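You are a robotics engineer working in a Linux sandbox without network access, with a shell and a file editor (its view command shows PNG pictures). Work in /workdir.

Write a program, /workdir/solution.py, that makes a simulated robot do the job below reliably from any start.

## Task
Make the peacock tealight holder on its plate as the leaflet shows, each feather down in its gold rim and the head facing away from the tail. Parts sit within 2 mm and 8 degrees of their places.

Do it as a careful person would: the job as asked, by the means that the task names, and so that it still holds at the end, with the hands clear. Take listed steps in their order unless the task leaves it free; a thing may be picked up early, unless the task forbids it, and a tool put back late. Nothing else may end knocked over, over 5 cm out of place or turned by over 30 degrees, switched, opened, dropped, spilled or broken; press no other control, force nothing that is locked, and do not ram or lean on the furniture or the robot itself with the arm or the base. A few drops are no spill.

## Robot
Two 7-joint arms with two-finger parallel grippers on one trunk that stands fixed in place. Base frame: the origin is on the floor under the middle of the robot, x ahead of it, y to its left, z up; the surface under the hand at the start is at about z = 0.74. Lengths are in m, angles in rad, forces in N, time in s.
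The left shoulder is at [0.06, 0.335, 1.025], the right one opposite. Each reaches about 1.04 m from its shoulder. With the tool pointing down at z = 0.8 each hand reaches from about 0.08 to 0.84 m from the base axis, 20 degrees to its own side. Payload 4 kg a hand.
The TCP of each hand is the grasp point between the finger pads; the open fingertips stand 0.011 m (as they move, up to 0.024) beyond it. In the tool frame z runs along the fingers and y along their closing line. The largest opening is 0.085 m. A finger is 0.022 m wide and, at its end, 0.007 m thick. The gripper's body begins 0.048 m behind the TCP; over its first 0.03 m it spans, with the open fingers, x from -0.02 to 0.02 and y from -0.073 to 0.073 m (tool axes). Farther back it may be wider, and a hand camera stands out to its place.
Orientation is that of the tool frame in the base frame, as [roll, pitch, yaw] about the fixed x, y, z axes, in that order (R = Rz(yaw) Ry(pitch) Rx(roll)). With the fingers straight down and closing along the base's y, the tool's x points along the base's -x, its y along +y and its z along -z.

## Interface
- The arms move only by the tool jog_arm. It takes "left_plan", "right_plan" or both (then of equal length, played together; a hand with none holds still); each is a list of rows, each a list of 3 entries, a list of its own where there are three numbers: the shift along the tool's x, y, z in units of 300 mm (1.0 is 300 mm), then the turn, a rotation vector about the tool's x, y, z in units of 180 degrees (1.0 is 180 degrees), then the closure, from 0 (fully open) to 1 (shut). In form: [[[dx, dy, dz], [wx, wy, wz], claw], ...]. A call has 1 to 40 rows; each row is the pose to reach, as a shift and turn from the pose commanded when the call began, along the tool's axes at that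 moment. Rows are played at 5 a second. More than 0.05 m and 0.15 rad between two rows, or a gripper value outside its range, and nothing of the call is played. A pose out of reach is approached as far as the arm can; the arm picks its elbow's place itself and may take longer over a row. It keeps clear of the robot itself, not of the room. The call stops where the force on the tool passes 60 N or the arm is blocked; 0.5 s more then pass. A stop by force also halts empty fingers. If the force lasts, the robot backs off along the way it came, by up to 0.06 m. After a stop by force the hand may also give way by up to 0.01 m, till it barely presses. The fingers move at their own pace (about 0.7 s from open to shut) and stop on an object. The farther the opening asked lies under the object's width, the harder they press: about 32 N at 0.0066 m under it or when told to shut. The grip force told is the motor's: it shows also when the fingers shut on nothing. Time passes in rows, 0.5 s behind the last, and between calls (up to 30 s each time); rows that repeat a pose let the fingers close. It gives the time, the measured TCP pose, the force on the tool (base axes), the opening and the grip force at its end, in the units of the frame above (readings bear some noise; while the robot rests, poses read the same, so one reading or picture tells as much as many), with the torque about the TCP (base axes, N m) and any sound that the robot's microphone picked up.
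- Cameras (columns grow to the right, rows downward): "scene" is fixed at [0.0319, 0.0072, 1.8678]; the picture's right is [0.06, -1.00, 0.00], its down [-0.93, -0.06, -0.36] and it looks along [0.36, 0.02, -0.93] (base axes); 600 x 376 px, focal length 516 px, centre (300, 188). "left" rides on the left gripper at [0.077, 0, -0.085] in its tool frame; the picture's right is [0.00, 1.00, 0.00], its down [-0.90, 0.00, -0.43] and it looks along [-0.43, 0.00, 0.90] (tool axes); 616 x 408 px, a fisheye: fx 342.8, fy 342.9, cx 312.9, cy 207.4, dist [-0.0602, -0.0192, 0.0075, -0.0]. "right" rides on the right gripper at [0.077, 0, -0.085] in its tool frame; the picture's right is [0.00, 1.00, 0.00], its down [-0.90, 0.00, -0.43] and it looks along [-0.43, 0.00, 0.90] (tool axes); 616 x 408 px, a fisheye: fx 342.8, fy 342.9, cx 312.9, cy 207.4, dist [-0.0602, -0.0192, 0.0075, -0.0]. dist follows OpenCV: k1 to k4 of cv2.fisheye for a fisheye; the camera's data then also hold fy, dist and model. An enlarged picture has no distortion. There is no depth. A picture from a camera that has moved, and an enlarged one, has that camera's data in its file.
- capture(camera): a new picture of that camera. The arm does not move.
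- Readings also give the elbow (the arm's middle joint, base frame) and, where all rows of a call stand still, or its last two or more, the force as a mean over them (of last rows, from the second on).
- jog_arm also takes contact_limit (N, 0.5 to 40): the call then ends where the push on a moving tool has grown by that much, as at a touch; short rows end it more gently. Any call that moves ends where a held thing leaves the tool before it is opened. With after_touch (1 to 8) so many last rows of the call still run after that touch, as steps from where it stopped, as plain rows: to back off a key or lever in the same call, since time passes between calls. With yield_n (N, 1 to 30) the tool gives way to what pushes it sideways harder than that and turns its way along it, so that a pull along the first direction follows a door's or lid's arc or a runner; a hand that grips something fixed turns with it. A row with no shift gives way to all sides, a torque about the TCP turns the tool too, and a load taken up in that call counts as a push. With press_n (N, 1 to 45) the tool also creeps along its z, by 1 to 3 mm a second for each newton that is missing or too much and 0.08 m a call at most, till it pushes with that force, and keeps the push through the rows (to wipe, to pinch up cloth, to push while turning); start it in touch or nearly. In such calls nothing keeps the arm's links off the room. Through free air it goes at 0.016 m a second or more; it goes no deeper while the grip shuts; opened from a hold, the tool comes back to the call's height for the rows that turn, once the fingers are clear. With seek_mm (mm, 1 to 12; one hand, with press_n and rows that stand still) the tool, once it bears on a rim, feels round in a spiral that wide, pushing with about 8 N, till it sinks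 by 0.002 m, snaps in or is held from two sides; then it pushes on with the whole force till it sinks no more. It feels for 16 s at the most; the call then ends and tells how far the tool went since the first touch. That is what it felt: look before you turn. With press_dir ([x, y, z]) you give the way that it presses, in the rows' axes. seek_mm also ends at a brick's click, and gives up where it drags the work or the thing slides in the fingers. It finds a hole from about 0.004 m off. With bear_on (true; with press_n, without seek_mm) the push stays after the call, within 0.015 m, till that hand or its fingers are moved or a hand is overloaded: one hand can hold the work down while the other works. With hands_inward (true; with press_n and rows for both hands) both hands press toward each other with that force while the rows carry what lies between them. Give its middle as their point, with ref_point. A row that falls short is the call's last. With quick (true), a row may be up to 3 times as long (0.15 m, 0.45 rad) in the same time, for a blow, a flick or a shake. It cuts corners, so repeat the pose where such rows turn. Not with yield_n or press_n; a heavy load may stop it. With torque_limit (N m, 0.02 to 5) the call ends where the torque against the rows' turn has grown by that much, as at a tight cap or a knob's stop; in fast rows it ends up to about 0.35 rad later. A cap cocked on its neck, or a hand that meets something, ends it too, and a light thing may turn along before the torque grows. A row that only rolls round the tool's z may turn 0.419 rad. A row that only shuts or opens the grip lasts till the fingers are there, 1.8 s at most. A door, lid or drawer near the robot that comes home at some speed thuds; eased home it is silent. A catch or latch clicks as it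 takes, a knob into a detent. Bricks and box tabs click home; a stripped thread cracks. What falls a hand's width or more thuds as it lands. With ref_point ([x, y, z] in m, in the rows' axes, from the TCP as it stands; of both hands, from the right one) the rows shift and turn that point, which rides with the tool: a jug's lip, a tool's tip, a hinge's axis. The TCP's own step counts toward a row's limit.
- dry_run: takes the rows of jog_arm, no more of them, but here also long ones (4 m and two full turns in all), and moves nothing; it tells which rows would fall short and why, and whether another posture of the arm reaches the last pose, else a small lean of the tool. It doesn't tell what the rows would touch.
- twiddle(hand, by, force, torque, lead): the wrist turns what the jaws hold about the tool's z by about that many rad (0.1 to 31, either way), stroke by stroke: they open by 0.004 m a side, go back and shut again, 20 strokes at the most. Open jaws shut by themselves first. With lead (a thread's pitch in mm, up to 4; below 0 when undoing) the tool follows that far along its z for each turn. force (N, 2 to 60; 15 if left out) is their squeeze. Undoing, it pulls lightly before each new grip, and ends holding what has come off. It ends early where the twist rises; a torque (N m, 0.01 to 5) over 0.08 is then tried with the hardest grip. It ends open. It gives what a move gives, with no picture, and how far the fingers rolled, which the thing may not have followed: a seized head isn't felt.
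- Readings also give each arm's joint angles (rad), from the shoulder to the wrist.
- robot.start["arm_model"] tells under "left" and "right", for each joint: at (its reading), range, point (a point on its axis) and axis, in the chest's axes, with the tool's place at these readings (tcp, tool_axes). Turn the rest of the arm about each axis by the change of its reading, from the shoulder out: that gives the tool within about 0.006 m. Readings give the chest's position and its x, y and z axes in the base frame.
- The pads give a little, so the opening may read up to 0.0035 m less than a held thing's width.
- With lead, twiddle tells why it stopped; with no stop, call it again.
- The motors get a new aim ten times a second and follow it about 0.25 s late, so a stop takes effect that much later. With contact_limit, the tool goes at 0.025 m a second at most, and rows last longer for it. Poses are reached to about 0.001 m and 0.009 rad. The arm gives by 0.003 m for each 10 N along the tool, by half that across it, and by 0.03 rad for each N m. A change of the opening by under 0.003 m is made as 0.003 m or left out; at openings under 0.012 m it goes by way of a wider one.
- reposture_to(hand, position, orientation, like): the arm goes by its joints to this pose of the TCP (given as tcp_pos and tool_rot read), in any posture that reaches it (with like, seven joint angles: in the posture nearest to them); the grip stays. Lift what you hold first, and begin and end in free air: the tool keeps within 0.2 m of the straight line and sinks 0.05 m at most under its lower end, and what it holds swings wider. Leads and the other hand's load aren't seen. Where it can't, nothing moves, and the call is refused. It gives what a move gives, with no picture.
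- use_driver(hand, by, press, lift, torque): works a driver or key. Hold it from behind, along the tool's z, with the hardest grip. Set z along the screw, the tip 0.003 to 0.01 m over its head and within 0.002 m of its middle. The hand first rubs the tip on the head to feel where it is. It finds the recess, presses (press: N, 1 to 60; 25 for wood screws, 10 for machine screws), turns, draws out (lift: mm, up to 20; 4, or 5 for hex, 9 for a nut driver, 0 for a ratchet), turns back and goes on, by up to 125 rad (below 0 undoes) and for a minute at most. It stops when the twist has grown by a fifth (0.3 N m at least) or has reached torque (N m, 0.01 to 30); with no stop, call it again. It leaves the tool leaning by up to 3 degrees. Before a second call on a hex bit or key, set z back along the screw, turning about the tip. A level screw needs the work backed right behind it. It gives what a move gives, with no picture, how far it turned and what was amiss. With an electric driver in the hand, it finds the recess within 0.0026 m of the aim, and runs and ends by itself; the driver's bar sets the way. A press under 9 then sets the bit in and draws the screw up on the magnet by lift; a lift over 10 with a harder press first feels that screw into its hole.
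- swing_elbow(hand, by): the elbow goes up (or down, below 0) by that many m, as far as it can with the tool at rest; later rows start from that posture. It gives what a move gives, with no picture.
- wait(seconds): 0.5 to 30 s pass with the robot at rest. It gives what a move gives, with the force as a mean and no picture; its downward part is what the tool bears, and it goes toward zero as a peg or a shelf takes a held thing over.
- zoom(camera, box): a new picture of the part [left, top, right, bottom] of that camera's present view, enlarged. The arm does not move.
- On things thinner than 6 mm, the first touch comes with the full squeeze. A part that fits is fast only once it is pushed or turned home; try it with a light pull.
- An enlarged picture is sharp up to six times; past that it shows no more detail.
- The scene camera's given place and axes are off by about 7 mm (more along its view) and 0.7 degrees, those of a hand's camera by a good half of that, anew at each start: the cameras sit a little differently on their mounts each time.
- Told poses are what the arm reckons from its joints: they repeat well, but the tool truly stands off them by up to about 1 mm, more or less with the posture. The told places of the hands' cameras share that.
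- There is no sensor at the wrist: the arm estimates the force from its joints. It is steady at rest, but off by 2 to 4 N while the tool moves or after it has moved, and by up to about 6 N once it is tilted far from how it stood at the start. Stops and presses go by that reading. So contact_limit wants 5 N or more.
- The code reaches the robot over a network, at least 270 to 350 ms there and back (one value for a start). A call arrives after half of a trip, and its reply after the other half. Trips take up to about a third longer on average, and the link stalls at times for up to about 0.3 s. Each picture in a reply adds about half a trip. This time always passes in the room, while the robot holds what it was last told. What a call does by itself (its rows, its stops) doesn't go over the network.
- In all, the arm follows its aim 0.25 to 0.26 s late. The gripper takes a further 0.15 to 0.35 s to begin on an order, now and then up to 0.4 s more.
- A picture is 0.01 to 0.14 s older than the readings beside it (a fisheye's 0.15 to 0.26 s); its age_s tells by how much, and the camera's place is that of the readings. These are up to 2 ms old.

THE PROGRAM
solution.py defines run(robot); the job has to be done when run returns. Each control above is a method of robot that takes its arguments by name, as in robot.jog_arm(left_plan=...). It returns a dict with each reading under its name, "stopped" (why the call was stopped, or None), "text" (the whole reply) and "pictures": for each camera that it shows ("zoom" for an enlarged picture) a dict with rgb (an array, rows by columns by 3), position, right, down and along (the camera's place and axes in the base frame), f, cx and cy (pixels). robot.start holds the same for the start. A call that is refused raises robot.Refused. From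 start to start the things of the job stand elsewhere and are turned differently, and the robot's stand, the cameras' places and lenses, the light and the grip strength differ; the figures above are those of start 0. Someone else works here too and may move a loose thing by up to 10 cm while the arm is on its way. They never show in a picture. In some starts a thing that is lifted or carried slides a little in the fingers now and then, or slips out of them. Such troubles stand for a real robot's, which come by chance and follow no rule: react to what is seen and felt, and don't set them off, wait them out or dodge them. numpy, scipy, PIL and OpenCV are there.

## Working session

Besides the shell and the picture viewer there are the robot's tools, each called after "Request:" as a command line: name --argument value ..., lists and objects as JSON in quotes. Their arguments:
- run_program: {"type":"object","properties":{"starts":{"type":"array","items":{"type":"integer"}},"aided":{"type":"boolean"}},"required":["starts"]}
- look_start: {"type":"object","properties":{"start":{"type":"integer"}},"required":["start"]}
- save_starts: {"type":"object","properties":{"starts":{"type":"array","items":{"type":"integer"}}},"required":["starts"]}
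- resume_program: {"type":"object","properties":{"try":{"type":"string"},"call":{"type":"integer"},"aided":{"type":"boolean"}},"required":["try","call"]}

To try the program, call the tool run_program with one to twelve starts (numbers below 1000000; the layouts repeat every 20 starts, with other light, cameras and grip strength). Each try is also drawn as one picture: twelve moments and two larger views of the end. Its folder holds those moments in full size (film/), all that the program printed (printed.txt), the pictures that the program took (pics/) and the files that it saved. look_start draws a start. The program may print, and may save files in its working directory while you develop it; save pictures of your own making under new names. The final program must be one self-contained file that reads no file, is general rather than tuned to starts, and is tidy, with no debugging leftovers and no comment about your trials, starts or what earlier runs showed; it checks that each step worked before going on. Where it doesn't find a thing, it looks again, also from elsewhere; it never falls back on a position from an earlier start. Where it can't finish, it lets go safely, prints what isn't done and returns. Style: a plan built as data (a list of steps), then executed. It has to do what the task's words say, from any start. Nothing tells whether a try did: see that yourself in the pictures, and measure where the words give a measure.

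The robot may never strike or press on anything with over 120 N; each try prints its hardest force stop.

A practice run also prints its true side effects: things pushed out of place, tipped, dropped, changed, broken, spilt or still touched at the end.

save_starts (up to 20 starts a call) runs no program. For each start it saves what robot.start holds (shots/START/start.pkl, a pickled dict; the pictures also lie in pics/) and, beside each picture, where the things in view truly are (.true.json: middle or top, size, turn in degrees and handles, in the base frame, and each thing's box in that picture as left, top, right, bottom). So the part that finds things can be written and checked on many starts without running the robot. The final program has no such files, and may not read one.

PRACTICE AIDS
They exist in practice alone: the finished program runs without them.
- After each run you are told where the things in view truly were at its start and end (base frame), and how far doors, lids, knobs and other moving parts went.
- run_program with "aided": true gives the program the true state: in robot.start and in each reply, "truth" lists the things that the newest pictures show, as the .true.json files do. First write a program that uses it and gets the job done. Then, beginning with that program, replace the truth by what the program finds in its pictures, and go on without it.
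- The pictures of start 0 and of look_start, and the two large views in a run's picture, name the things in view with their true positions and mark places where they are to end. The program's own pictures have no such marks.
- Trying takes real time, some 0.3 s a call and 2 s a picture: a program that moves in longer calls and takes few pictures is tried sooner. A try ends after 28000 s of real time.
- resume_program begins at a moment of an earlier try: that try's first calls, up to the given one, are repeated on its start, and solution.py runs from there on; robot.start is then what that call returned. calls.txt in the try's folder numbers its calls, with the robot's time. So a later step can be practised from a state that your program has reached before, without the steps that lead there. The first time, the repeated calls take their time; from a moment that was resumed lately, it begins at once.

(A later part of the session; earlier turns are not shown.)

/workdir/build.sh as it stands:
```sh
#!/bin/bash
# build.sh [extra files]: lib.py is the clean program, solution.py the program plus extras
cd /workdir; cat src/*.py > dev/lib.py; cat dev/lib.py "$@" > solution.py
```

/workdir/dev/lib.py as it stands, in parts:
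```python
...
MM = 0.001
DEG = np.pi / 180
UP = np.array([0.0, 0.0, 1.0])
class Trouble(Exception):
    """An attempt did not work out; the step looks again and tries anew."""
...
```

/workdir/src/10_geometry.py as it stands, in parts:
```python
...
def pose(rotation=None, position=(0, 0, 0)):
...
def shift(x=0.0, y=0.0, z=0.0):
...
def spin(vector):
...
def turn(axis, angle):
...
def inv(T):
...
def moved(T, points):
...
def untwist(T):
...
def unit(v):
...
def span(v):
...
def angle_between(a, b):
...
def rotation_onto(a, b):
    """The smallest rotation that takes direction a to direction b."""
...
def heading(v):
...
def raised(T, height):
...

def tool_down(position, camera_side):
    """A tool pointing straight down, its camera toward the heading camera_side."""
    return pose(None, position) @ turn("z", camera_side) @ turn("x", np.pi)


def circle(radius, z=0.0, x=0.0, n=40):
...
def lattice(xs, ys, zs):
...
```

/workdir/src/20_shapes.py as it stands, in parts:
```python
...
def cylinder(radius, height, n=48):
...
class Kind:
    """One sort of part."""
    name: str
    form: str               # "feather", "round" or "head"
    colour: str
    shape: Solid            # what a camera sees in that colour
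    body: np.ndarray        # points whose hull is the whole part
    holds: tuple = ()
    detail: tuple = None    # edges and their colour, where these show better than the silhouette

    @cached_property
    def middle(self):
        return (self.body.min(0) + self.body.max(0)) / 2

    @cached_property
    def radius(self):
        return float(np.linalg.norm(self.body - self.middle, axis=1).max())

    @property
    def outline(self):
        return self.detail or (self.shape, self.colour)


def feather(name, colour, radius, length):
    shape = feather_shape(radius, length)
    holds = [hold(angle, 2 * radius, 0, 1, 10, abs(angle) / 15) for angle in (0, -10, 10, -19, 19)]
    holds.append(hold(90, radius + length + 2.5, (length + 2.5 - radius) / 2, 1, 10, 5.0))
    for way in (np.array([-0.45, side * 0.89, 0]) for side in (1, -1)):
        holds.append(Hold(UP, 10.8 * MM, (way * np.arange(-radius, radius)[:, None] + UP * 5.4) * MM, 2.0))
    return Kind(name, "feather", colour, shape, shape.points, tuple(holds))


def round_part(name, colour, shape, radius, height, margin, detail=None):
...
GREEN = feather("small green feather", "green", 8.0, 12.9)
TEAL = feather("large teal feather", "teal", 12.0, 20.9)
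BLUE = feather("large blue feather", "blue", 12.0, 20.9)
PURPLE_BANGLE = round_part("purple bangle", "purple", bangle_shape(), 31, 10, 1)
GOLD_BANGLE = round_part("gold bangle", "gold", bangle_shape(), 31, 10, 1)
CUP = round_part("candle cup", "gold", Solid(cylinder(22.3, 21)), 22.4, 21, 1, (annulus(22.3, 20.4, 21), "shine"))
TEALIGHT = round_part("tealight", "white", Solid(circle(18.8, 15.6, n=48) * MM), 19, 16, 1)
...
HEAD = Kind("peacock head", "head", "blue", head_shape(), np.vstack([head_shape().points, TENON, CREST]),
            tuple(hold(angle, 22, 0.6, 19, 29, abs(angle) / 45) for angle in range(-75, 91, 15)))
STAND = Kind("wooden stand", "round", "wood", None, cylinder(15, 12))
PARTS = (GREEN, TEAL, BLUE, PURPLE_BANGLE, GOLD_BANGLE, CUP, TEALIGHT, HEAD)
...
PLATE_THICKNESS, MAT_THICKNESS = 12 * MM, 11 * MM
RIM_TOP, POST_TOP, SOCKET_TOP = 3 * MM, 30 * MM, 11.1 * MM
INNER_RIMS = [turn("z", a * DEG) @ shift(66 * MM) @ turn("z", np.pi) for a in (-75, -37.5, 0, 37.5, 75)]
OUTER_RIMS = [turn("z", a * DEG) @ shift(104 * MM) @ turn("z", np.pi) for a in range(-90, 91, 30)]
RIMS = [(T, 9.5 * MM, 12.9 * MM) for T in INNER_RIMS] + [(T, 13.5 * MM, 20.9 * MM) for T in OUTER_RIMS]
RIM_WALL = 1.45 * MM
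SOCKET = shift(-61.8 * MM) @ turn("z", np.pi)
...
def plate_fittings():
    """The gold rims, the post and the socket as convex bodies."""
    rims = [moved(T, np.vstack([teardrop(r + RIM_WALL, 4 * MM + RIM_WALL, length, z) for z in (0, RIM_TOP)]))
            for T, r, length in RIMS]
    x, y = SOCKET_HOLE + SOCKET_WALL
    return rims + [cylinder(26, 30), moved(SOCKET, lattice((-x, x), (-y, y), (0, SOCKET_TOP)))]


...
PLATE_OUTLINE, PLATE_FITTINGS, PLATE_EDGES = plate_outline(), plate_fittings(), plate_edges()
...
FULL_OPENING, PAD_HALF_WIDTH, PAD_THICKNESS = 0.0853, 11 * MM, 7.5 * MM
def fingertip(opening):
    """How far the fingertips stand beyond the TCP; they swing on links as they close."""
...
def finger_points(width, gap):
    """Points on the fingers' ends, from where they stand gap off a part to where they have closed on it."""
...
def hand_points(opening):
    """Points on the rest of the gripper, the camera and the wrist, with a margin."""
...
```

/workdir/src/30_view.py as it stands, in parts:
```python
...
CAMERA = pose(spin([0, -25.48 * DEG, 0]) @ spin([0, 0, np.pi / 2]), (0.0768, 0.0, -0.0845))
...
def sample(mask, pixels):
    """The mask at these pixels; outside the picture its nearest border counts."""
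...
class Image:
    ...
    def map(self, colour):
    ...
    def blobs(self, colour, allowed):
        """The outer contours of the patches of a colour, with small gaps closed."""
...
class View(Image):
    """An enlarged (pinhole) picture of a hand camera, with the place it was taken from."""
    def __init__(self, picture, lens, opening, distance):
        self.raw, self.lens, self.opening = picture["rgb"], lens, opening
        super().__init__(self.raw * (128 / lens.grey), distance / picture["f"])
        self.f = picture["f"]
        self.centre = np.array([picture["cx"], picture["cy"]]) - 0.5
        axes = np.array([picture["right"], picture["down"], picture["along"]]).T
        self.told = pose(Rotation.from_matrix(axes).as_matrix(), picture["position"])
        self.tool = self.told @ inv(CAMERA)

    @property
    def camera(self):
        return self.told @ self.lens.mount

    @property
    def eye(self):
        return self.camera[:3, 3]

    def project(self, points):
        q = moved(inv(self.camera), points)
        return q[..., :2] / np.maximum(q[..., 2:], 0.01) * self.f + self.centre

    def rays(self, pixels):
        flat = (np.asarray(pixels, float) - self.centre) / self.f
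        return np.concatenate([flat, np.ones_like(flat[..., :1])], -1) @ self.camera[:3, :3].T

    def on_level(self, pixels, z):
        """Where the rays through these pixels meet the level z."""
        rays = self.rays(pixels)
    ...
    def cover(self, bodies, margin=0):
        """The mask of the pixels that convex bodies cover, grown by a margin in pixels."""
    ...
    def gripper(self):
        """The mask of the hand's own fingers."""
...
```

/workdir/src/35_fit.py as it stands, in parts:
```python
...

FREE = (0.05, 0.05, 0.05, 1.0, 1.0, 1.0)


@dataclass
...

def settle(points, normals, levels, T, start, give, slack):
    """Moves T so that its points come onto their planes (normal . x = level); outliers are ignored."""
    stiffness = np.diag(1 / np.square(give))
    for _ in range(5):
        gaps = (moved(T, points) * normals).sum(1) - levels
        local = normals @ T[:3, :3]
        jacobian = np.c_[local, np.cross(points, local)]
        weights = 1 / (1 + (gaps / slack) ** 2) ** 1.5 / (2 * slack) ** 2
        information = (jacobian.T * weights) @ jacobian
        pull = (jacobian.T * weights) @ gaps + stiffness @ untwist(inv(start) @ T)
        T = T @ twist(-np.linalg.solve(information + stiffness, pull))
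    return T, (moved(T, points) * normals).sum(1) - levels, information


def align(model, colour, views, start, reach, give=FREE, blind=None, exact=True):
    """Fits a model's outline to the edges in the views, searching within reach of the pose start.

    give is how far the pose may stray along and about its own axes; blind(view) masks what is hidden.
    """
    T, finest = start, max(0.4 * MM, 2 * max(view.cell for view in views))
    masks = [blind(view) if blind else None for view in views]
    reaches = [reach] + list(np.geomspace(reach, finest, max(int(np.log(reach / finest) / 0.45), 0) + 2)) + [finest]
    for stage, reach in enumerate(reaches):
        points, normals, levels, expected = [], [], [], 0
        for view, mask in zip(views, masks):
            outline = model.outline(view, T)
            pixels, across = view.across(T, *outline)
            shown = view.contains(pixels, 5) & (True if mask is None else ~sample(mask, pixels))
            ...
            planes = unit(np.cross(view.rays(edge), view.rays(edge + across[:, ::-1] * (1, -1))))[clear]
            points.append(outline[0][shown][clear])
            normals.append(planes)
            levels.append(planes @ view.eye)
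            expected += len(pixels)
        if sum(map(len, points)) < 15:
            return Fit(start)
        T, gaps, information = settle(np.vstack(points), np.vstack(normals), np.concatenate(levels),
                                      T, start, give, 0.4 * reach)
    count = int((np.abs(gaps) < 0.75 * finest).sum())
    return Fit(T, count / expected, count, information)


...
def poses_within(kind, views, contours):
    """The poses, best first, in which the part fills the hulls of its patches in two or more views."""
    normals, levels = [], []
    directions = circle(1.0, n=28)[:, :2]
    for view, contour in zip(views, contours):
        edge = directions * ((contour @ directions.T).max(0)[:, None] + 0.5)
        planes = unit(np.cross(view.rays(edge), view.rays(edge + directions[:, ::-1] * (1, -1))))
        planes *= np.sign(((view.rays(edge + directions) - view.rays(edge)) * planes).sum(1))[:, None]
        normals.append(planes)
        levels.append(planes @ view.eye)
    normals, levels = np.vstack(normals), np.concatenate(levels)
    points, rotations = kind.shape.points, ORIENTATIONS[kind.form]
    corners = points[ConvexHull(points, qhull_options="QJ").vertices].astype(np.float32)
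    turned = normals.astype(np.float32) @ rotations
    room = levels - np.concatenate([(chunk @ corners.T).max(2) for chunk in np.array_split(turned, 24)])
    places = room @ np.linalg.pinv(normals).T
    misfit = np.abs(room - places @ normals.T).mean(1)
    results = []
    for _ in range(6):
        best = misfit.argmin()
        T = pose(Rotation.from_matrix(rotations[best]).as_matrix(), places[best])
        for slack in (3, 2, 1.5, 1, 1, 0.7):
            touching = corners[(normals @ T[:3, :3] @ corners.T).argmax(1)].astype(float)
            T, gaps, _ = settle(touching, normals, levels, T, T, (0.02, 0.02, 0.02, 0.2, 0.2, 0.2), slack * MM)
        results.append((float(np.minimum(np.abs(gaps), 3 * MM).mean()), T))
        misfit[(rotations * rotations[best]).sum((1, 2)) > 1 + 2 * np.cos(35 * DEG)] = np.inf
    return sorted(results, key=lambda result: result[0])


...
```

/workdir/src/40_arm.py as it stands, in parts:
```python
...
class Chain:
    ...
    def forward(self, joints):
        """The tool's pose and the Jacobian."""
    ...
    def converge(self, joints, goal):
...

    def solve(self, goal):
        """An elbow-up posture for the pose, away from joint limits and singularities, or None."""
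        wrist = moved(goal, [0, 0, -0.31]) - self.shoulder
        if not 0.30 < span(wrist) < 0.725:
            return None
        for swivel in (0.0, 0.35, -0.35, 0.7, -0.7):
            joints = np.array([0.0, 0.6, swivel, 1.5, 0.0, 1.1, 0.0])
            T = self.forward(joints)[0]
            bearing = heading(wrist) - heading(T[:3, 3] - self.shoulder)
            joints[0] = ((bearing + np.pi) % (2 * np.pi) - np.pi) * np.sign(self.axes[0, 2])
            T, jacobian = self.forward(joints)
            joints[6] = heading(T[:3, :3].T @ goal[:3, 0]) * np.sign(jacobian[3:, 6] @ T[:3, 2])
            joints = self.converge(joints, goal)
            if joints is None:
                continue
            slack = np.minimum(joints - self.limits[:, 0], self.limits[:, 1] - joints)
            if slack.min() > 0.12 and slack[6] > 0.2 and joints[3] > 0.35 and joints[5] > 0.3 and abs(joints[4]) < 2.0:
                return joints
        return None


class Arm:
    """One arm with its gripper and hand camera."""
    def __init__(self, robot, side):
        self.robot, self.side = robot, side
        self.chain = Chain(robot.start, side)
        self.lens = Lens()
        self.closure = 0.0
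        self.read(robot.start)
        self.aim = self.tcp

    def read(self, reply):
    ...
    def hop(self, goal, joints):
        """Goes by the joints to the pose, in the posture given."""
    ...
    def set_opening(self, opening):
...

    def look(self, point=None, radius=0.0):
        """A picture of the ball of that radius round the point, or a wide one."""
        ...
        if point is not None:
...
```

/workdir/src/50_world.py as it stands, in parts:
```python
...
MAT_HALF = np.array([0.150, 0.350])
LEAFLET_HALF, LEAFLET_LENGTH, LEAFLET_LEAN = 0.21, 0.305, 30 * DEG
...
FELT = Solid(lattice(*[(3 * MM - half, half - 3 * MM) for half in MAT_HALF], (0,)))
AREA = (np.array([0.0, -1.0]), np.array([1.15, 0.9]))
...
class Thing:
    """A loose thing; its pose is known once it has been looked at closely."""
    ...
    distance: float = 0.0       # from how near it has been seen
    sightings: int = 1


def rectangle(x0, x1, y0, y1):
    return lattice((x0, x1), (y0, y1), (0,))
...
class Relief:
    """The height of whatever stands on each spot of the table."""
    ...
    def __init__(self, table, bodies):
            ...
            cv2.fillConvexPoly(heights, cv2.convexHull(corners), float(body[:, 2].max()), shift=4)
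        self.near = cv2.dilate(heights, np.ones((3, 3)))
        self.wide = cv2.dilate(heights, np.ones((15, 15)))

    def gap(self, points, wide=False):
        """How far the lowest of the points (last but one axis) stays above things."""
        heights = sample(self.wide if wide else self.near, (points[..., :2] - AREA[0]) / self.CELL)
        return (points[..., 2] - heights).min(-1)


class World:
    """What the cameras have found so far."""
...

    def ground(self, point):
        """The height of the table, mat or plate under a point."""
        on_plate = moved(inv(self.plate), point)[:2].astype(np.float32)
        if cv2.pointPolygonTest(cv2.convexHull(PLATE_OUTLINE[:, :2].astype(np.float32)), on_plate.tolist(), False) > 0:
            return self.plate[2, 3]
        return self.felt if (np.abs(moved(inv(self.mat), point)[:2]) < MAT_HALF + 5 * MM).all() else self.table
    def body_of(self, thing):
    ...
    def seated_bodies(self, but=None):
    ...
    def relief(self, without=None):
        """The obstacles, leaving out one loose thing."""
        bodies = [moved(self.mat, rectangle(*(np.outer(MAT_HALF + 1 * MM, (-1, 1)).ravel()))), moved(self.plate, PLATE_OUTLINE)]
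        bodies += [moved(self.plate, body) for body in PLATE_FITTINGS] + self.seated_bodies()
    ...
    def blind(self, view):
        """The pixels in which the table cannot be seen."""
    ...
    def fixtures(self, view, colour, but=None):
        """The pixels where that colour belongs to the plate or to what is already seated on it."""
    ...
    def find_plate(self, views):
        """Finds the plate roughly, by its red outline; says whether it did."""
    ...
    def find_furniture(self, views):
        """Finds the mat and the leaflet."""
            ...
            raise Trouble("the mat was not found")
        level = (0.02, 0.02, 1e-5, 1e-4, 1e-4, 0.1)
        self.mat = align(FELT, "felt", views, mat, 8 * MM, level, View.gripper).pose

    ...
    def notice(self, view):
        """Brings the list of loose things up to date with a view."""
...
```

View /workdir/pics/v1.png

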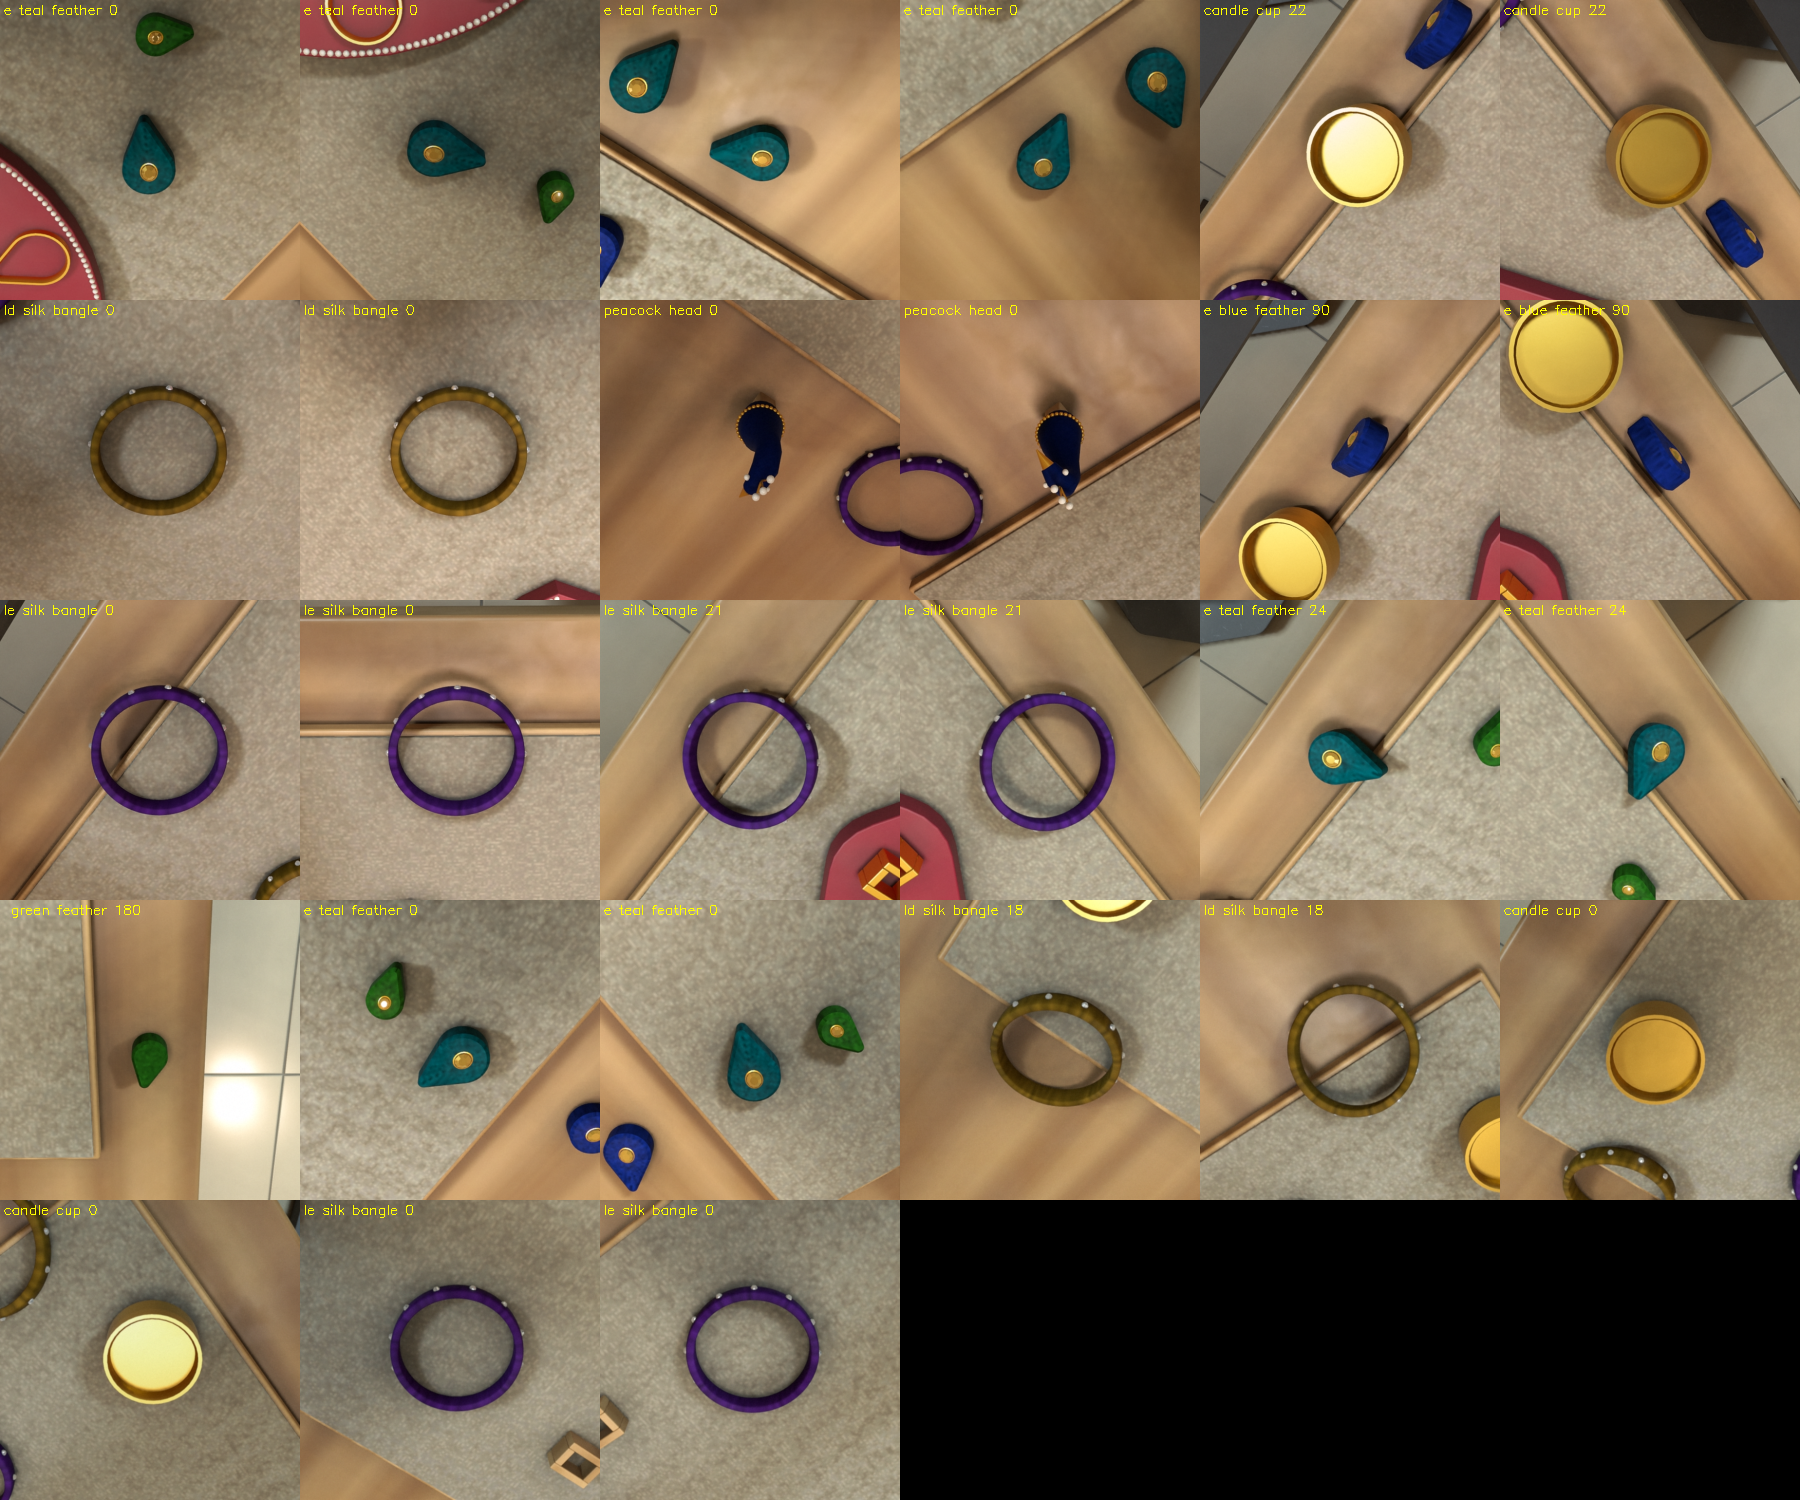

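View /workdir/pics/leaf.png

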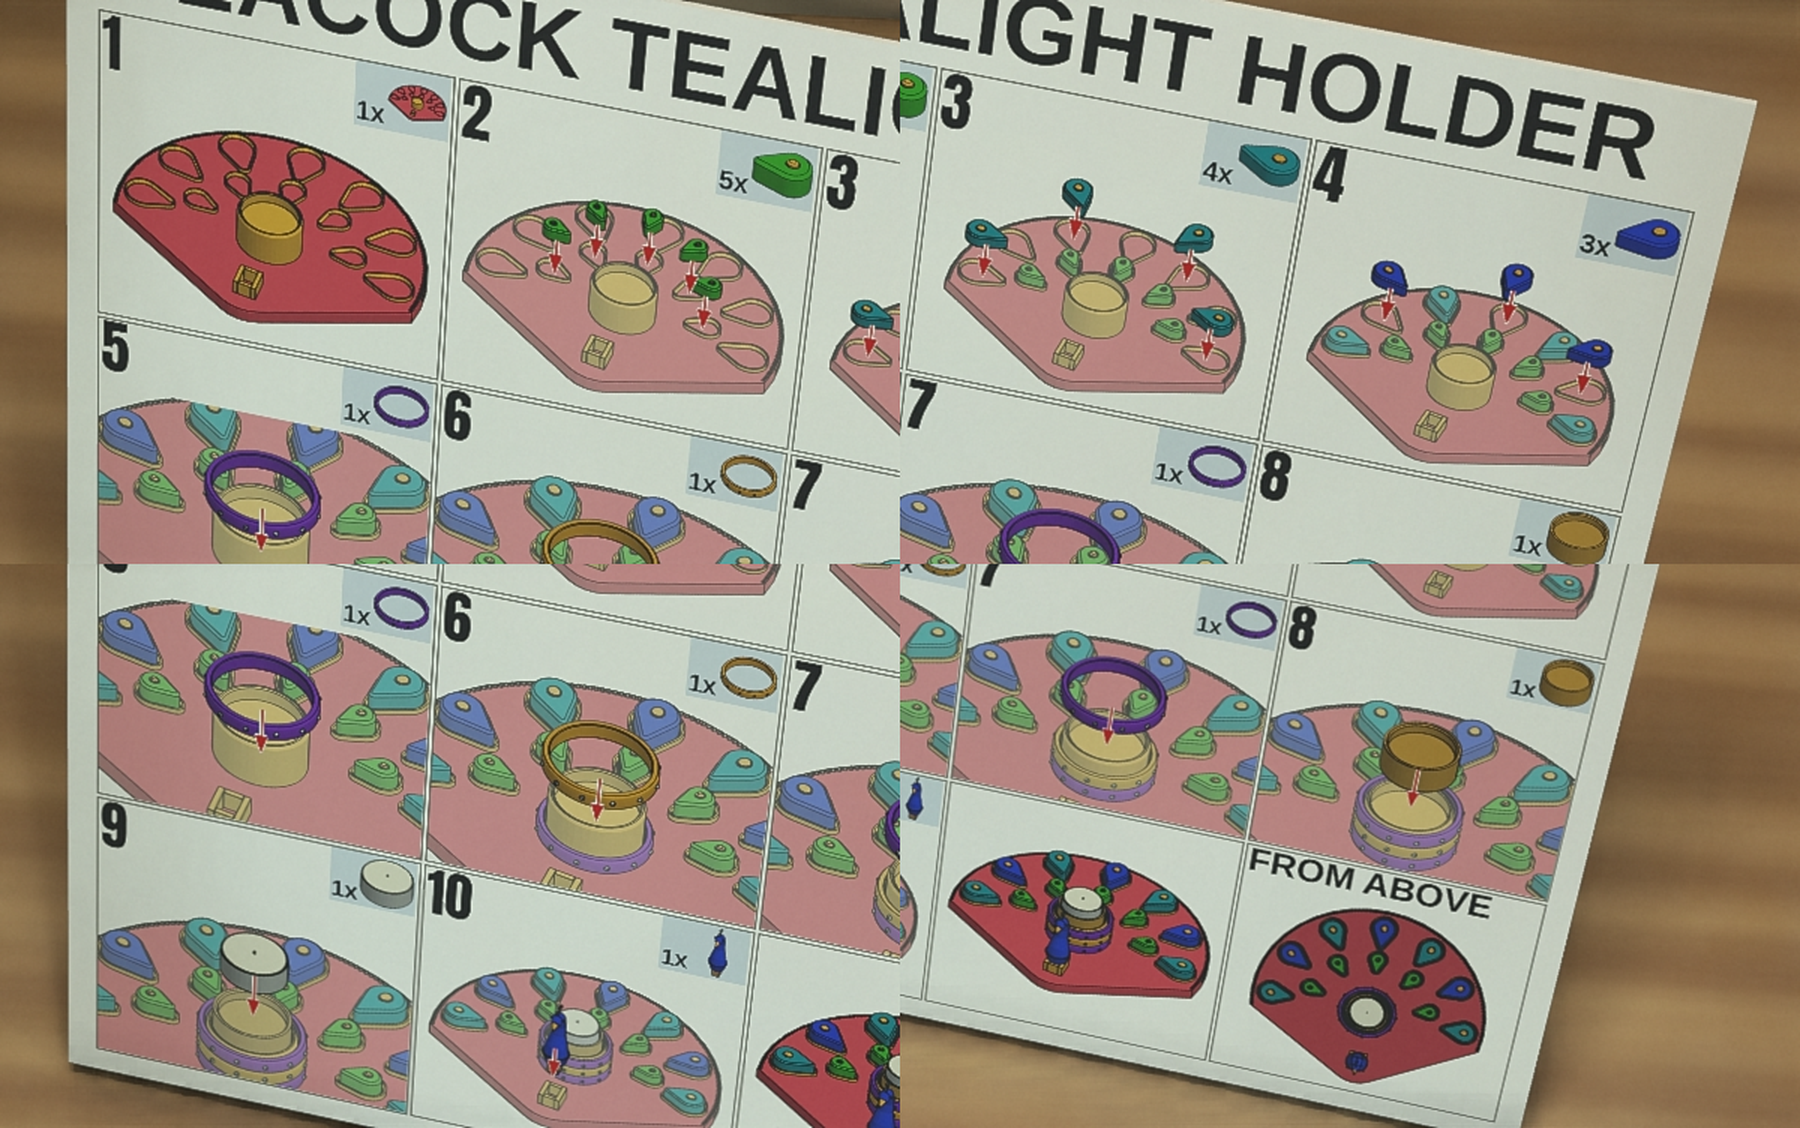

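```bash
cd /workdir && python - <<'E'
import re
def sub(path, a, b, n=1):
    s=open(path).read(); assert s.count(a)>=1,(path,a); open(path,'w').write(s.replace(a,b) if n==0 else s.replace(a,b,n))
# fit: give stated along chosen axes
sub('src/35_fit.py','''def settle(points, normals, levels, T, start, give, slack):
    """Moves T so that its points come onto their planes (normal . x = level); outliers are ignored."""
    stiffness = np.diag(1 / np.square(give))
''','''def stiffness_of(give, axes):
    """The spring that holds a pose, from how far it may give along and about the axes."""
    both = np.kron(np.eye(2), axes)
    return both @ np.diag(1 / np.square(give)) @ both.T


def settle(points, normals, levels, T, start, stiffness, slack):
    """Moves T so that its points come onto their planes (normal . x = level); outliers are ignored."""
''')
sub('src/35_fit.py','''def align(model, colour, views, start, reach, give=FREE, blind=None, exact=True):''','''def align(model, colour, views, start, reach, give=FREE, blind=None, exact=True, axes=np.eye(3)):''')
sub('src/35_fit.py','''    give is how far the pose may stray along and about its own axes; blind(view) masks what is hidden.
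    """
''','''    give is how far the pose may stray along and about the axes; blind(view) masks what is hidden.
    """
    stiffness = stiffness_of(give, start[:3, :3].T @ axes)
''')
sub('src/35_fit.py','T, start, give, 0.4 * reach)','T, start, stiffness, 0.4 * reach)')
sub('src/35_fit.py','T, T, (0.02, 0.02, 0.02, 0.2, 0.2, 0.2), slack * MM)','T, T, damping, slack * MM)')
sub('src/35_fit.py','''    results = []
''','''    results, damping = [], stiffness_of([0.02] * 3 + [0.2] * 3, np.eye(3))
''')
sub('src/35_fit.py','''FREE = (0.05, 0.05, 0.05, 1.0, 1.0, 1.0)
''','''FREE = (0.05, 0.05, 0.05, 1.0, 1.0, 1.0)
SLIDING = (0.02, 0.02, 1e-5, 1e-4, 1e-4, 0.2)
''')
sub('src/50_world.py','''        level = (0.02, 0.02, 1e-5, 1e-4, 1e-4, 0.1)
''','')
sub('src/50_world.py','MM, level, View.gripper)','MM, SLIDING, View.gripper)',0)
# view: can be balanced again
sub('src/30_view.py','''        self.raw, self.lens, self.opening = picture["rgb"], lens, opening
''','''        self.picture, self.lens, self.opening, self.distance = picture, lens, opening, distance
        self.raw = picture["rgb"]
''')
sub('src/30_view.py','''    @property
    def camera(self):''','''    def balanced(self):
        """The same view with the lens's present white balance."""
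        return View(self.picture, self.lens, self.opening, self.distance)

    @property
    def camera(self):''')
# relief with margins
sub('src/50_world.py','''        self.near = cv2.dilate(heights, np.ones((3, 3)))
        self.wide = cv2.dilate(heights, np.ones((15, 15)))

    def gap(self, points, wide=False):
        """How far the lowest of the points (last but one axis) stays above things."""
        heights = sample(self.wide if wide else self.near, (points[..., :2] - AREA[0]) / self.CELL)
        return (points[..., 2] - heights).min(-1)
''','''        self.layers = {0: heights}

    def gap(self, points, margin):
        """How far the lowest of the points (last but one axis) stays above the things within a margin of it."""
        cells = round(margin / self.CELL)
        if cells not in self.layers:
            self.layers[cells] = cv2.dilate(self.layers[0], np.ones((2 * cells + 1,) * 2))
        return (points[..., 2] - sample(self.layers[cells], (points[..., :2] - AREA[0]) / self.CELL)).min(-1)
''')
sub('src/50_world.py','''        """The obstacles, leaving out one loose thing."""
''','''        """The obstacles, leaving out one loose thing; before the survey, anything may be as tall as the leaflet."""
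        if self.plate is None:
            return Relief(self.table + LEAFLET_LENGTH * np.cos(LEAFLET_LEAN), [])
''')
sub('src/40_arm.py','''        self.closure = 0.0
''','''        self.closure = 0.0
        self.load = None
''')
sub('src/40_arm.py','''    def look(self''','''    @property
    def gripping(self):
        """Whether something keeps the fingers from closing as far as they were told."""
        return self.opening > (1 - self.closure) * FULL_OPENING + 2 * MM

    def extent(self):
        """Points on the hand and on what it holds, in the tool frame."""
        load = [moved(self.load.pose, self.load.kind.body)] if self.load else []
        return np.vstack([hand_points(self.opening), finger_points(self.opening, 0)] + load)

    def look(self''')
sub('src/10_geometry.py','''def tool_down(''','''def backed(T, distance):
    """The tool drawn back along its own axis."""
    return T @ shift(z=-distance)


def upright(T):
    """The pose turned the shortest way so that its z points up."""
    return pose(rotation_onto(T[:3, 2], UP) @ T[:3, :3], T[:3, 3])


def lean(T):
    """The angle by which a tool is off pointing down the z of its frame."""
    return angle_between(T[:3, 2], -UP)


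def tool_down(''')
E
cat > src/55_route.py <<'E'
# ---------------------------------------------------------------- ways through the air

NEAR, WIDE, FAR = 1 * MM, 7 * MM, 18 * MM       # margins for the fingers, the rest of the hand, and travel
HEADROOM = 15 * MM


def legs(chain, start, goal, depth=0):
    """Splits a move by the joints till it keeps near the straight line; gives its stops and the poses passed."""
    count = int(np.abs(goal - start).max() / 0.04) + 5
    passed = np.array([chain.forward(joints)[0] for joints in np.linspace(start, goal, count)])
    ends = passed[[0, -1], :3, 3]
    strays = np.linalg.norm(passed[:, :3, 3] - np.linspace(*ends, count), axis=1).max() > 0.14
    if not strays and passed[:, 2, 3].min() > ends[:, 2].min() - 0.015:
        return [goal], passed
    middle = chain.converge((start + goal) / 2, pose(passed[count // 2, :3, :3], ends.mean(0)))
    if depth > 2 or middle is None or not chain.allows(middle):
        return None
    halves = [legs(chain, start, middle, depth + 1), legs(chain, middle, goal, depth + 1)]
    return None if None in halves else (halves[0][0] + halves[1][0], np.concatenate([halves[0][1], halves[1][1]]))


def swept(poses, points):
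    return np.einsum("nij,pj->npi", poses[:, :3, :3], points) + poses[:, None, :3, 3]


def exits(arm, T, joints, relief):
    """Poses in free air that lie a straight glide from T, each with its distance and posture."""
    points, found = arm.extent(), []
    home = unit((arm.chain.shoulder - T[:3, 3]) * (1, 1, 0))
    least = min(relief.gap(moved(T, points), WIDE), 5 * MM) - 1 * MM
    for distance in (0.0, 0.02, 0.045, 0.08, 0.13, 0.2, 0.29):
        for way in (UP, unit(UP + home), unit(UP - home), unit(0.3 * UP + home)):
            glide = np.array([pose(None, way * part) @ T for part in np.linspace(0, distance, int(distance / 0.01) + 1)])
            if relief.gap(moved(glide[-1], points), FAR) < HEADROOM or relief.gap(swept(glide, points), WIDE).min() < least:
                continue
            posture = arm.chain.converge(joints, glide[-1]) if distance else joints
            if not distance or posture is not None and arm.chain.allows(posture) and np.abs(posture - joints).max() < 1.3:
                found.append((distance, glide[-1], posture))
                break
    return found


def route(arm, goal, relief):
    """The lowest clear way to a pose: a list of poses, each with its posture, or with None for a glide."""
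    posture = arm.chain.solve(goal)
    if posture is None:
        raise Trouble(f"a pose is out of the {arm.side} arm's reach")
    pairs = product(exits(arm, arm.aim, arm.joints, relief), exits(arm, goal, posture, relief))
    for (rise, start, first), (fall, end, last) in sorted(pairs, key=lambda pair: pair[0][0] + pair[1][0]):
        way = legs(arm.chain, first, last)
        if way and relief.gap(swept(way[1], arm.extent()), FAR).min() > HEADROOM - 5 * MM:
            hops = [(arm.chain.forward(joints)[0], joints) for joints in way[0][:-1]] + [(end, last)]
            return [(start, None)] * (rise > 0) + hops + [(goal, None)] * (fall > 0)
    raise Trouble(f"no clear way was found for the {arm.side} arm")


def viewpoint(point, side, tilt, slant, distance):
    """The tool's pose from which its camera sees the point at that distance, slant off the tool's axis."""
    rotation = (tool_down((0, 0, 0), side) @ turn("y", tilt))[:3, :3]
    return pose(rotation, point + rotation @ (distance * np.array([np.sin(slant), 0, -np.cos(slant)]) - CAMERA[:3, 3]))


def viewpoints(arm, point, slants, distance, relief, side=None, tilts=(0.0, 0.3, -0.3, 0.6, -0.6)):
    """One clear pose for each slant, with the camera as near as may be to a side (or to where it is); else None."""
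    side, points = heading(arm.aim[:3, 0]) if side is None else side, arm.extent()
    for tilt, swing in product(tilts, sorted(np.arange(-150, 181, 30) * DEG, key=abs)):
        poses = [viewpoint(point, side + swing, tilt, slant, distance) for slant in slants]
        if all(relief.gap(moved(T, points), FAR) > HEADROOM and arm.chain.solve(T) is not None for T in poses):
            return poses
    return None


E
python - <<'E'
def sub(path, a, b, n=1):
    s=open(path).read(); assert s.count(a)>=1,(path,a); open(path,'w').write(s.replace(a,b) if n==0 else s.replace(a,b,n))
sub('/workdir/src/40_arm.py','''    def solve(self, goal):''','''    def allows(self, joints):
        """Whether a posture keeps off the joints' limits."""
        return bool(((joints > self.limits[:, 0] + 0.05) & (joints < self.limits[:, 1] - 0.05)).all() and joints[3] > 0.25)

    def solve(self, goal):''')
E
cat > src/60_grasp.py <<'E'
# ---------------------------------------------------------------- grasps

@dataclass
class Grasp:
    hold: Hold
    tool: np.ndarray        # the tool's pose in the part's frame
    settled: np.ndarray     # the same once the fingers have squared the part up
    gap: float              # between each open pad and the part
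    cost: float


@dataclass
class Load:
    """What a hand holds."""
    kind: Kind
    grasp: Grasp
    pose: np.ndarray        # in the tool frame


def clearance(relief, tool, grasp):
    """How far the hand, with the fingers anywhere between open and closed, stays clear of things."""
    width = grasp.hold.width
    return min(relief.gap(moved(tool, finger_points(width, grasp.gap)), NEAR),
               relief.gap(moved(tool, hand_points(width + 2 * grasp.gap)), WIDE) - 2 * MM)


def standoff(kind, grasp):
    """How far the tool draws back from a grasp to be clear of the part."""
    return fingertip(grasp.hold.width) - moved(inv(grasp.tool), kind.body)[:, 2].min() + 18 * MM


def grasps(thing, relief, seat, seat_relief):
    """The grasps on a thing where it lies: those that can seat it, and those that can only move it."""
    kind, seating, moving = thing.kind, [], []
    upside = thing.pose[2, :3]
    for hold, side, pitch in product(kind.holds, (1, -1), np.arange(-180, 180, 10) * DEG):
        y = side * hold.axis
        z = spin(y * pitch) @ unit(hold.line[0] - hold.line[-1])
        if z @ upside > -np.cos(66 * DEG):
            continue
        # Where the fingertips may stand: across the pads, and past the middle of the hold.
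        tips = lattice(np.arange(-6, 7, 3), (0,), np.arange(-8, 12.1, 1)) * MM
        frame = pose(np.c_[np.cross(y, z), y, z], hold.line.mean(0))
        line = moved(inv(frame), hold.line) - tips[:, None]
        bearing = ((np.abs(line[..., 0]) < PAD_HALF_WIDTH - 2 * MM) & (line[..., 2] < -0.4 * MM)).sum(1)
        body = moved(inv(frame), kind.body) - tips[:, None]
        room = np.where(body[..., 2] < -36 * MM, hold.width / 2 - 4 * MM, hold.width / 2 + 1.5 * MM)
        snags = (np.abs(body[..., 0]) < 22 * MM) & (body[..., 2] < 0) & (
            (np.abs(body[..., 1]) > room) | (body[..., 2] < -43 * MM - fingertip(hold.width)))
        usable = (bearing >= 4) & ~snags.any(1)
        if not usable.any():
            continue
        tips, bearing = tips[usable], bearing[usable]
        places = tips - (0, 0, fingertip(hold.width))
        costs = (hold.cost + np.abs(tips[:, 0]) / (4 * MM) + np.maximum(6 - bearing, 0) * 1.5
                 - 0.3 * np.minimum(bearing, 9) + np.arccos(-z @ upside) / (30 * DEG))
        for narrowing, gap in enumerate(kind.gaps):
            fingers = finger_points(hold.width, gap) + places[:, None]
            at_seat = seat_relief.gap(moved(seat @ frame, fingers), NEAR) if lean(frame) < 52 * DEG else None
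            for roll in (0.0, 12 * DEG, -12 * DEG):
                rolled = frame @ turn("x", roll)
                at_pick = relief.gap(moved(thing.pose @ rolled, fingers), NEAR)
                total = np.where(at_pick > 0.8 * MM, costs + 3 * narrowing + abs(roll) / (4 * DEG)
                                 + np.maximum(2.5 - at_pick / MM, 0) * 2, np.inf)
                uses = [(moving, total + lean(frame) / (30 * DEG) + max(lean(frame) - 45 * DEG, 0) / (2 * DEG))]
                if at_seat is not None:
                    uses.append((seating, np.where(at_seat > 0.9 * MM, total + lean(frame) / (8 * DEG)
                                                   + np.maximum(1.5 - at_seat / MM, 0) * 2, np.inf)))
                for found, cost in uses:
                    best = cost.argmin()
                    if np.isfinite(cost[best]):
                        found.append(Grasp(hold, rolled @ shift(*places[best]), frame @ shift(*places[best]), gap, cost[best]))
    return [sorted(found, key=lambda grasp: grasp.cost) for found in (seating, moving)]


def can_pick(arm, thing, grasp, relief):
    tool, back = thing.pose @ grasp.tool, standoff(thing.kind, grasp)
    return (all(clearance(relief, backed(tool, part), grasp) > 0.5 * MM for part in np.linspace(0, back, 5))
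            and all(arm.chain.solve(T) is not None for T in (tool, backed(tool, back), raised(tool, 0.03))))


def seating_pose(arm, load, seat, relief, least=0.5 * MM):
    """A clear pose of the tool that has its load in the seat, or None; round parts may be turned any way."""
    tool = seat @ inv(load.pose)
    swings = [0.0]
    if load.kind.form == "round":
        swings = heading(arm.aim[:3, 0]) - heading(tool[:3, 0]) + np.array(sorted(np.arange(-165, 181, 15), key=abs)) * DEG
    for swing in swings:
        tool = seat @ turn("z", swing) @ inv(load.pose)
        if clearance(relief, tool, load.grasp) > least and all(
                arm.chain.solve(T) is not None for T in (tool, raised(tool, 0.06))):
            return tool
    return None


def free_spots(world, kind, near):
    """Spots on the felt with room for a part and the hand, the best first."""
    relief, inset = world.relief(), MAT_HALF - kind.radius - 12 * MM
    spots = moved(world.mat, lattice(*[np.arange(-half, half, 0.01) for half in inset], (0,)))
    room = sum((relief.gap(spots[:, None], kind.radius + margin) > -1 * MM) for margin in np.array([2, 8, 14, 20, 30, 40]) * MM)
    edge = (inset - np.abs(moved(inv(world.mat), spots)[:, :2])).min(1)
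    costs = np.linalg.norm(spots - near, axis=1) - 0.07 * room - 3 * np.minimum(edge, 0.04)
    chosen = []
    for spot in spots[room > 0][np.argsort(costs[room > 0])]:
        if all(span(spot - other) > 0.05 for other in chosen):
            chosen.append(spot)
    return chosen


def laying_pose(arm, spots, relief):
    """A clear pose of the tool that has its load on one of the spots, as nearly upright as can be; or None."""
    load = arm.load
    held = inv(load.pose)
    fingers = finger_points(load.grasp.hold.width, load.grasp.gap)
    swings = np.array(sorted(np.arange(-150, 181, 30), key=abs)) * DEG
    for limit in np.unique(np.minimum(np.array([52, 44, 36, 20, 0]) * DEG, lean(held)))[::-1]:
        back = unit(np.cross(held[:3, 2], -UP)) * (lean(held) - limit)
        leaning = pose(spin(back) @ held[:3, :3])
        part = moved(leaning @ load.pose, load.kind.body)
        lowest = min(part[:, 2].min(), moved(leaning, fingers)[:, 2].min() - 1.2 * MM)
        leaning = shift(*-part.mean(0)[:2], -lowest) @ leaning
        for spot, swing in product(spots, swings):
            tool = shift(*spot) @ turn("z", heading(arm.aim[:3, 0]) - heading(leaning[:3, 0]) + swing) @ leaning
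            away = unit(-tool[:3, 2] * (1, 1, 0)) * 0.02
            if all(clearance(relief, T, load.grasp) > 0.5 * MM and arm.chain.solve(T) is not None
                   for T in (tool, pose(None, away) @ tool, raised(tool, 0.04))):
                return tool
    return None


E
cat > src/65_examine.py <<'E'
# ---------------------------------------------------------------- parts seen from close by

CONVINCING = 0.45       # the support from which a fit counts as found


def turned_over(kind, T):
    return T @ shift(z=2 * kind.middle[2]) @ turn("x", np.pi)


def fit_part(world, kind, views, start, reach, but=None, **options):
    """Aligns a part's outline, leaving out what the fingers and the taller things on the plate may hide."""
    top = moved(start, kind.body)[:, 2].max()
    bodies = [moved(world.plate, POST)] + world.seated_bodies(but)
    taller = [body for body in bodies if body[:, 2].max() > top - 4 * MM]
    return align(*kind.outline, views, start, reach, blind=lambda view: view.gripper() | view.cover(taller), **options)


def identify(world, views, thing):
    """The part of the thing's colour that both views show near its place, or None."""
    colour, patches = thing.kind.colour, []
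    for view in views:
        contours = view.blobs(colour, ~world.blind(view) & ~world.fixtures(view, colour))
        contours = [c for c in contours if cv2.contourArea(cv2.convexHull(c)) * view.cell ** 2 > 120 * MM ** 2]
        aim = view.project(thing.place).tolist()
        patches.append(sorted(contours, key=lambda c: -cv2.pointPolygonTest(cv2.convexHull(c), aim, True))[:2])
    for contours in product(*patches):
        fits = [(kind, fit_part(world, kind, views, T, 3 * MM)) for kind in PARTS if kind.colour == colour
                for misfit, T in poses_within(kind, views, contours)[:4] if misfit < 1.6 * MM]
        fits = [(kind, fit) for kind, fit in fits if fit.support > CONVINCING and rests(world, kind, fit.pose)]
        if fits:
            kind, fit = max(fits, key=lambda pair: pair[1].support)
            return Thing(kind, moved(fit.pose, kind.middle), fit.pose)
    return None


def rests(world, kind, T):
    """Whether a pose has the part at a height where it could lie."""
    return -6 * MM < moved(T, kind.body)[:, 2].min() - world.table < 0.08


def face_up(thing, views):
    """The pose with the feather's gem on its z side, or None if no view shows a face."""
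    kind, votes = thing.kind, []
    for view, (sign, T) in product(views, ((1, thing.pose), (-1, turned_over(kind, thing.pose)))):
        gem = moved(T, circle(1.5 * MM, 2 * kind.middle[2], n=12))
        facing = unit(view.eye - gem.mean(0)) @ T[:3, 2]
        if facing > 0.3:
            votes.append(sign * facing * (0.6 - sample(view.map(kind.colour), view.project(gem)).mean()))
    if abs(sum(votes)) < 0.1:
        return None
    return thing.pose if sum(votes) > 0 else turned_over(kind, thing.pose)


def levelled(world, kind, T):
    """The pose set exactly on the ground if it is nearly so."""
    ground = world.ground(T[:3, 3])
    if angle_between(T[:3, 2], UP) < 4 * DEG and abs(T[2, 3] - ground) < 2 * MM:
        middle = moved(T, kind.middle)
        return pose(upright(T)[:3, :3], (*middle[:2], ground + kind.middle[2])) @ shift(*-kind.middle)
    return T


def measure_load(load, view):
    """The pose of a held part in the tool frame, or None if it is not seen."""
    start = view.tool @ load.pose
    z = start[:3, 2]
    x = unit(np.cross(view.tool[:3, 1], z))
    options = dict(blind=View.gripper, axes=np.c_[x, np.cross(z, x), z])
    firm = align(*load.kind.outline, [view], start, 3 * MM, (0.003, 3e-4, 1e-5, 1e-4, 1e-4, 0.2), **options)
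    slid = align(*load.kind.outline, [view], start, 7 * MM, (0.01, 3e-4, 0.01, 0.01, 0.3, 0.3), **options)
    fit = slid if slid.support > firm.support + 0.15 else firm
    return inv(view.tool) @ fit.pose if fit.support > CONVINCING else None


E
cat > src/70_plan.py <<'E'
# ---------------------------------------------------------------- the plan

@dataclass(frozen=True, eq=False)
class Slot:
    """One step of the leaflet: a part and its place, in the plate's frame."""
    kind: Kind
    where: str
    seat: np.ndarray
    entry: float                # the height of the edge that the part has to pass
    holder: "Slot" = None       # the part that it stands in

    def __str__(self):
        return f"{self.kind.name} {self.where}"

    def holds(self, T):
        """Whether a part at this pose, in the plate's frame, sits in its place."""
        off = inv(self.seat) @ T
        askew = 0.0 if self.kind.form == "round" else abs(heading(off[:3, 0]))
        middle = moved(off, self.kind.middle) - self.kind.middle
        return (span(middle[:2]) < 1.8 * MM and abs(middle[2]) < 1.6 * MM
                and angle_between(off[:3, 2], UP) < 5.5 * DEG and askew < 6 * DEG)


CUP_SLOT = Slot(CUP, "in the post", shift(z=POST_FLOOR), POST_TOP)
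PLAN = [
    *[Slot(GREEN, f"in inner rim {n + 1}", INNER_RIMS[n], RIM_TOP) for n in range(5)],
    *[Slot(TEAL, f"in outer rim {n + 1}", OUTER_RIMS[n], RIM_TOP) for n in (0, 2, 4, 6)],
    *[Slot(BLUE, f"in outer rim {n + 1}", OUTER_RIMS[n], RIM_TOP) for n in (1, 3, 5)],
    Slot(PURPLE_BANGLE, "at the post's foot", shift(z=0), POST_TOP),
    Slot(GOLD_BANGLE, "halfway up the post", shift(z=10 * MM), POST_TOP),
    Slot(PURPLE_BANGLE, "at the post's top", shift(z=20 * MM), POST_TOP),
    CUP_SLOT,
    Slot(TEALIGHT, "in the cup", shift(z=POST_FLOOR + CUP_FLOOR), POST_FLOOR + CUP_HEIGHT, CUP_SLOT),
    Slot(HEAD, "in its socket", SOCKET, SOCKET_TOP),
]


E
cat > src/80_builder.py <<'E'
# ---------------------------------------------------------------- doing the work

LOOKOUT_HEIGHT = 1.09
PARKING = {"left": tool_down((0.33, 0.52, LOOKOUT_HEIGHT), -np.pi / 2),
           "right": tool_down((0.33, -0.58, LOOKOUT_HEIGHT), np.pi / 2)}
LOOKOUTS = {"left": ((0.30, 0.33), (0.52, 0.33), (0.52, 0.06), (0.30, 0.06)),
            "right": ((0.30, -0.44), (0.52, -0.44), (0.52, -0.18), (0.30, -0.18))}
TOUCH = 7.0             # N
ATTEMPTS = 12


class Builder:
    """Moves one arm at a time while the other is parked."""

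    def __init__(self, robot):
        self.arms = [Arm(robot, side) for side in ("left", "right")]
        self.world = World()
        self.arm = self.arms[0]

    # ---- moving

    def travel(self, arm, goal):
        for other in self.arms:
            if other is not arm:
                self.park(other)
        self.arm = arm
        self.follow(arm, goal)

    def park(self, arm):
        if span(arm.aim[:3, 3] - PARKING[arm.side][:3, 3]) > 0.01:
            self.follow(arm, PARKING[arm.side])

    def follow(self, arm, goal):
        for T, joints in route(arm, goal, self.world.relief()):
            if not (arm.glide(T) if joints is None else arm.hop(T, joints)):
                self.check_load(arm)
                raise Trouble(f"the {arm.side} arm was stopped on its way: {arm.stopped}")

    def by_turn(self):
        """The arms, the one at work first."""
        return sorted(self.arms, key=lambda arm: arm is not self.arm)

    # ---- getting to know the table

    def look_around(self):
        """Wide views of the whole table."""
        views = []
        for arm in self.by_turn():
            for x, y in LOOKOUTS[arm.side]:
                poses = (tool_down((x, y, LOOKOUT_HEIGHT), np.pi + swing) for swing in (0, 0.3, -0.3, 0.6, -0.6))
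                lookout = next((T for T in poses if arm.chain.solve(T) is not None), None)
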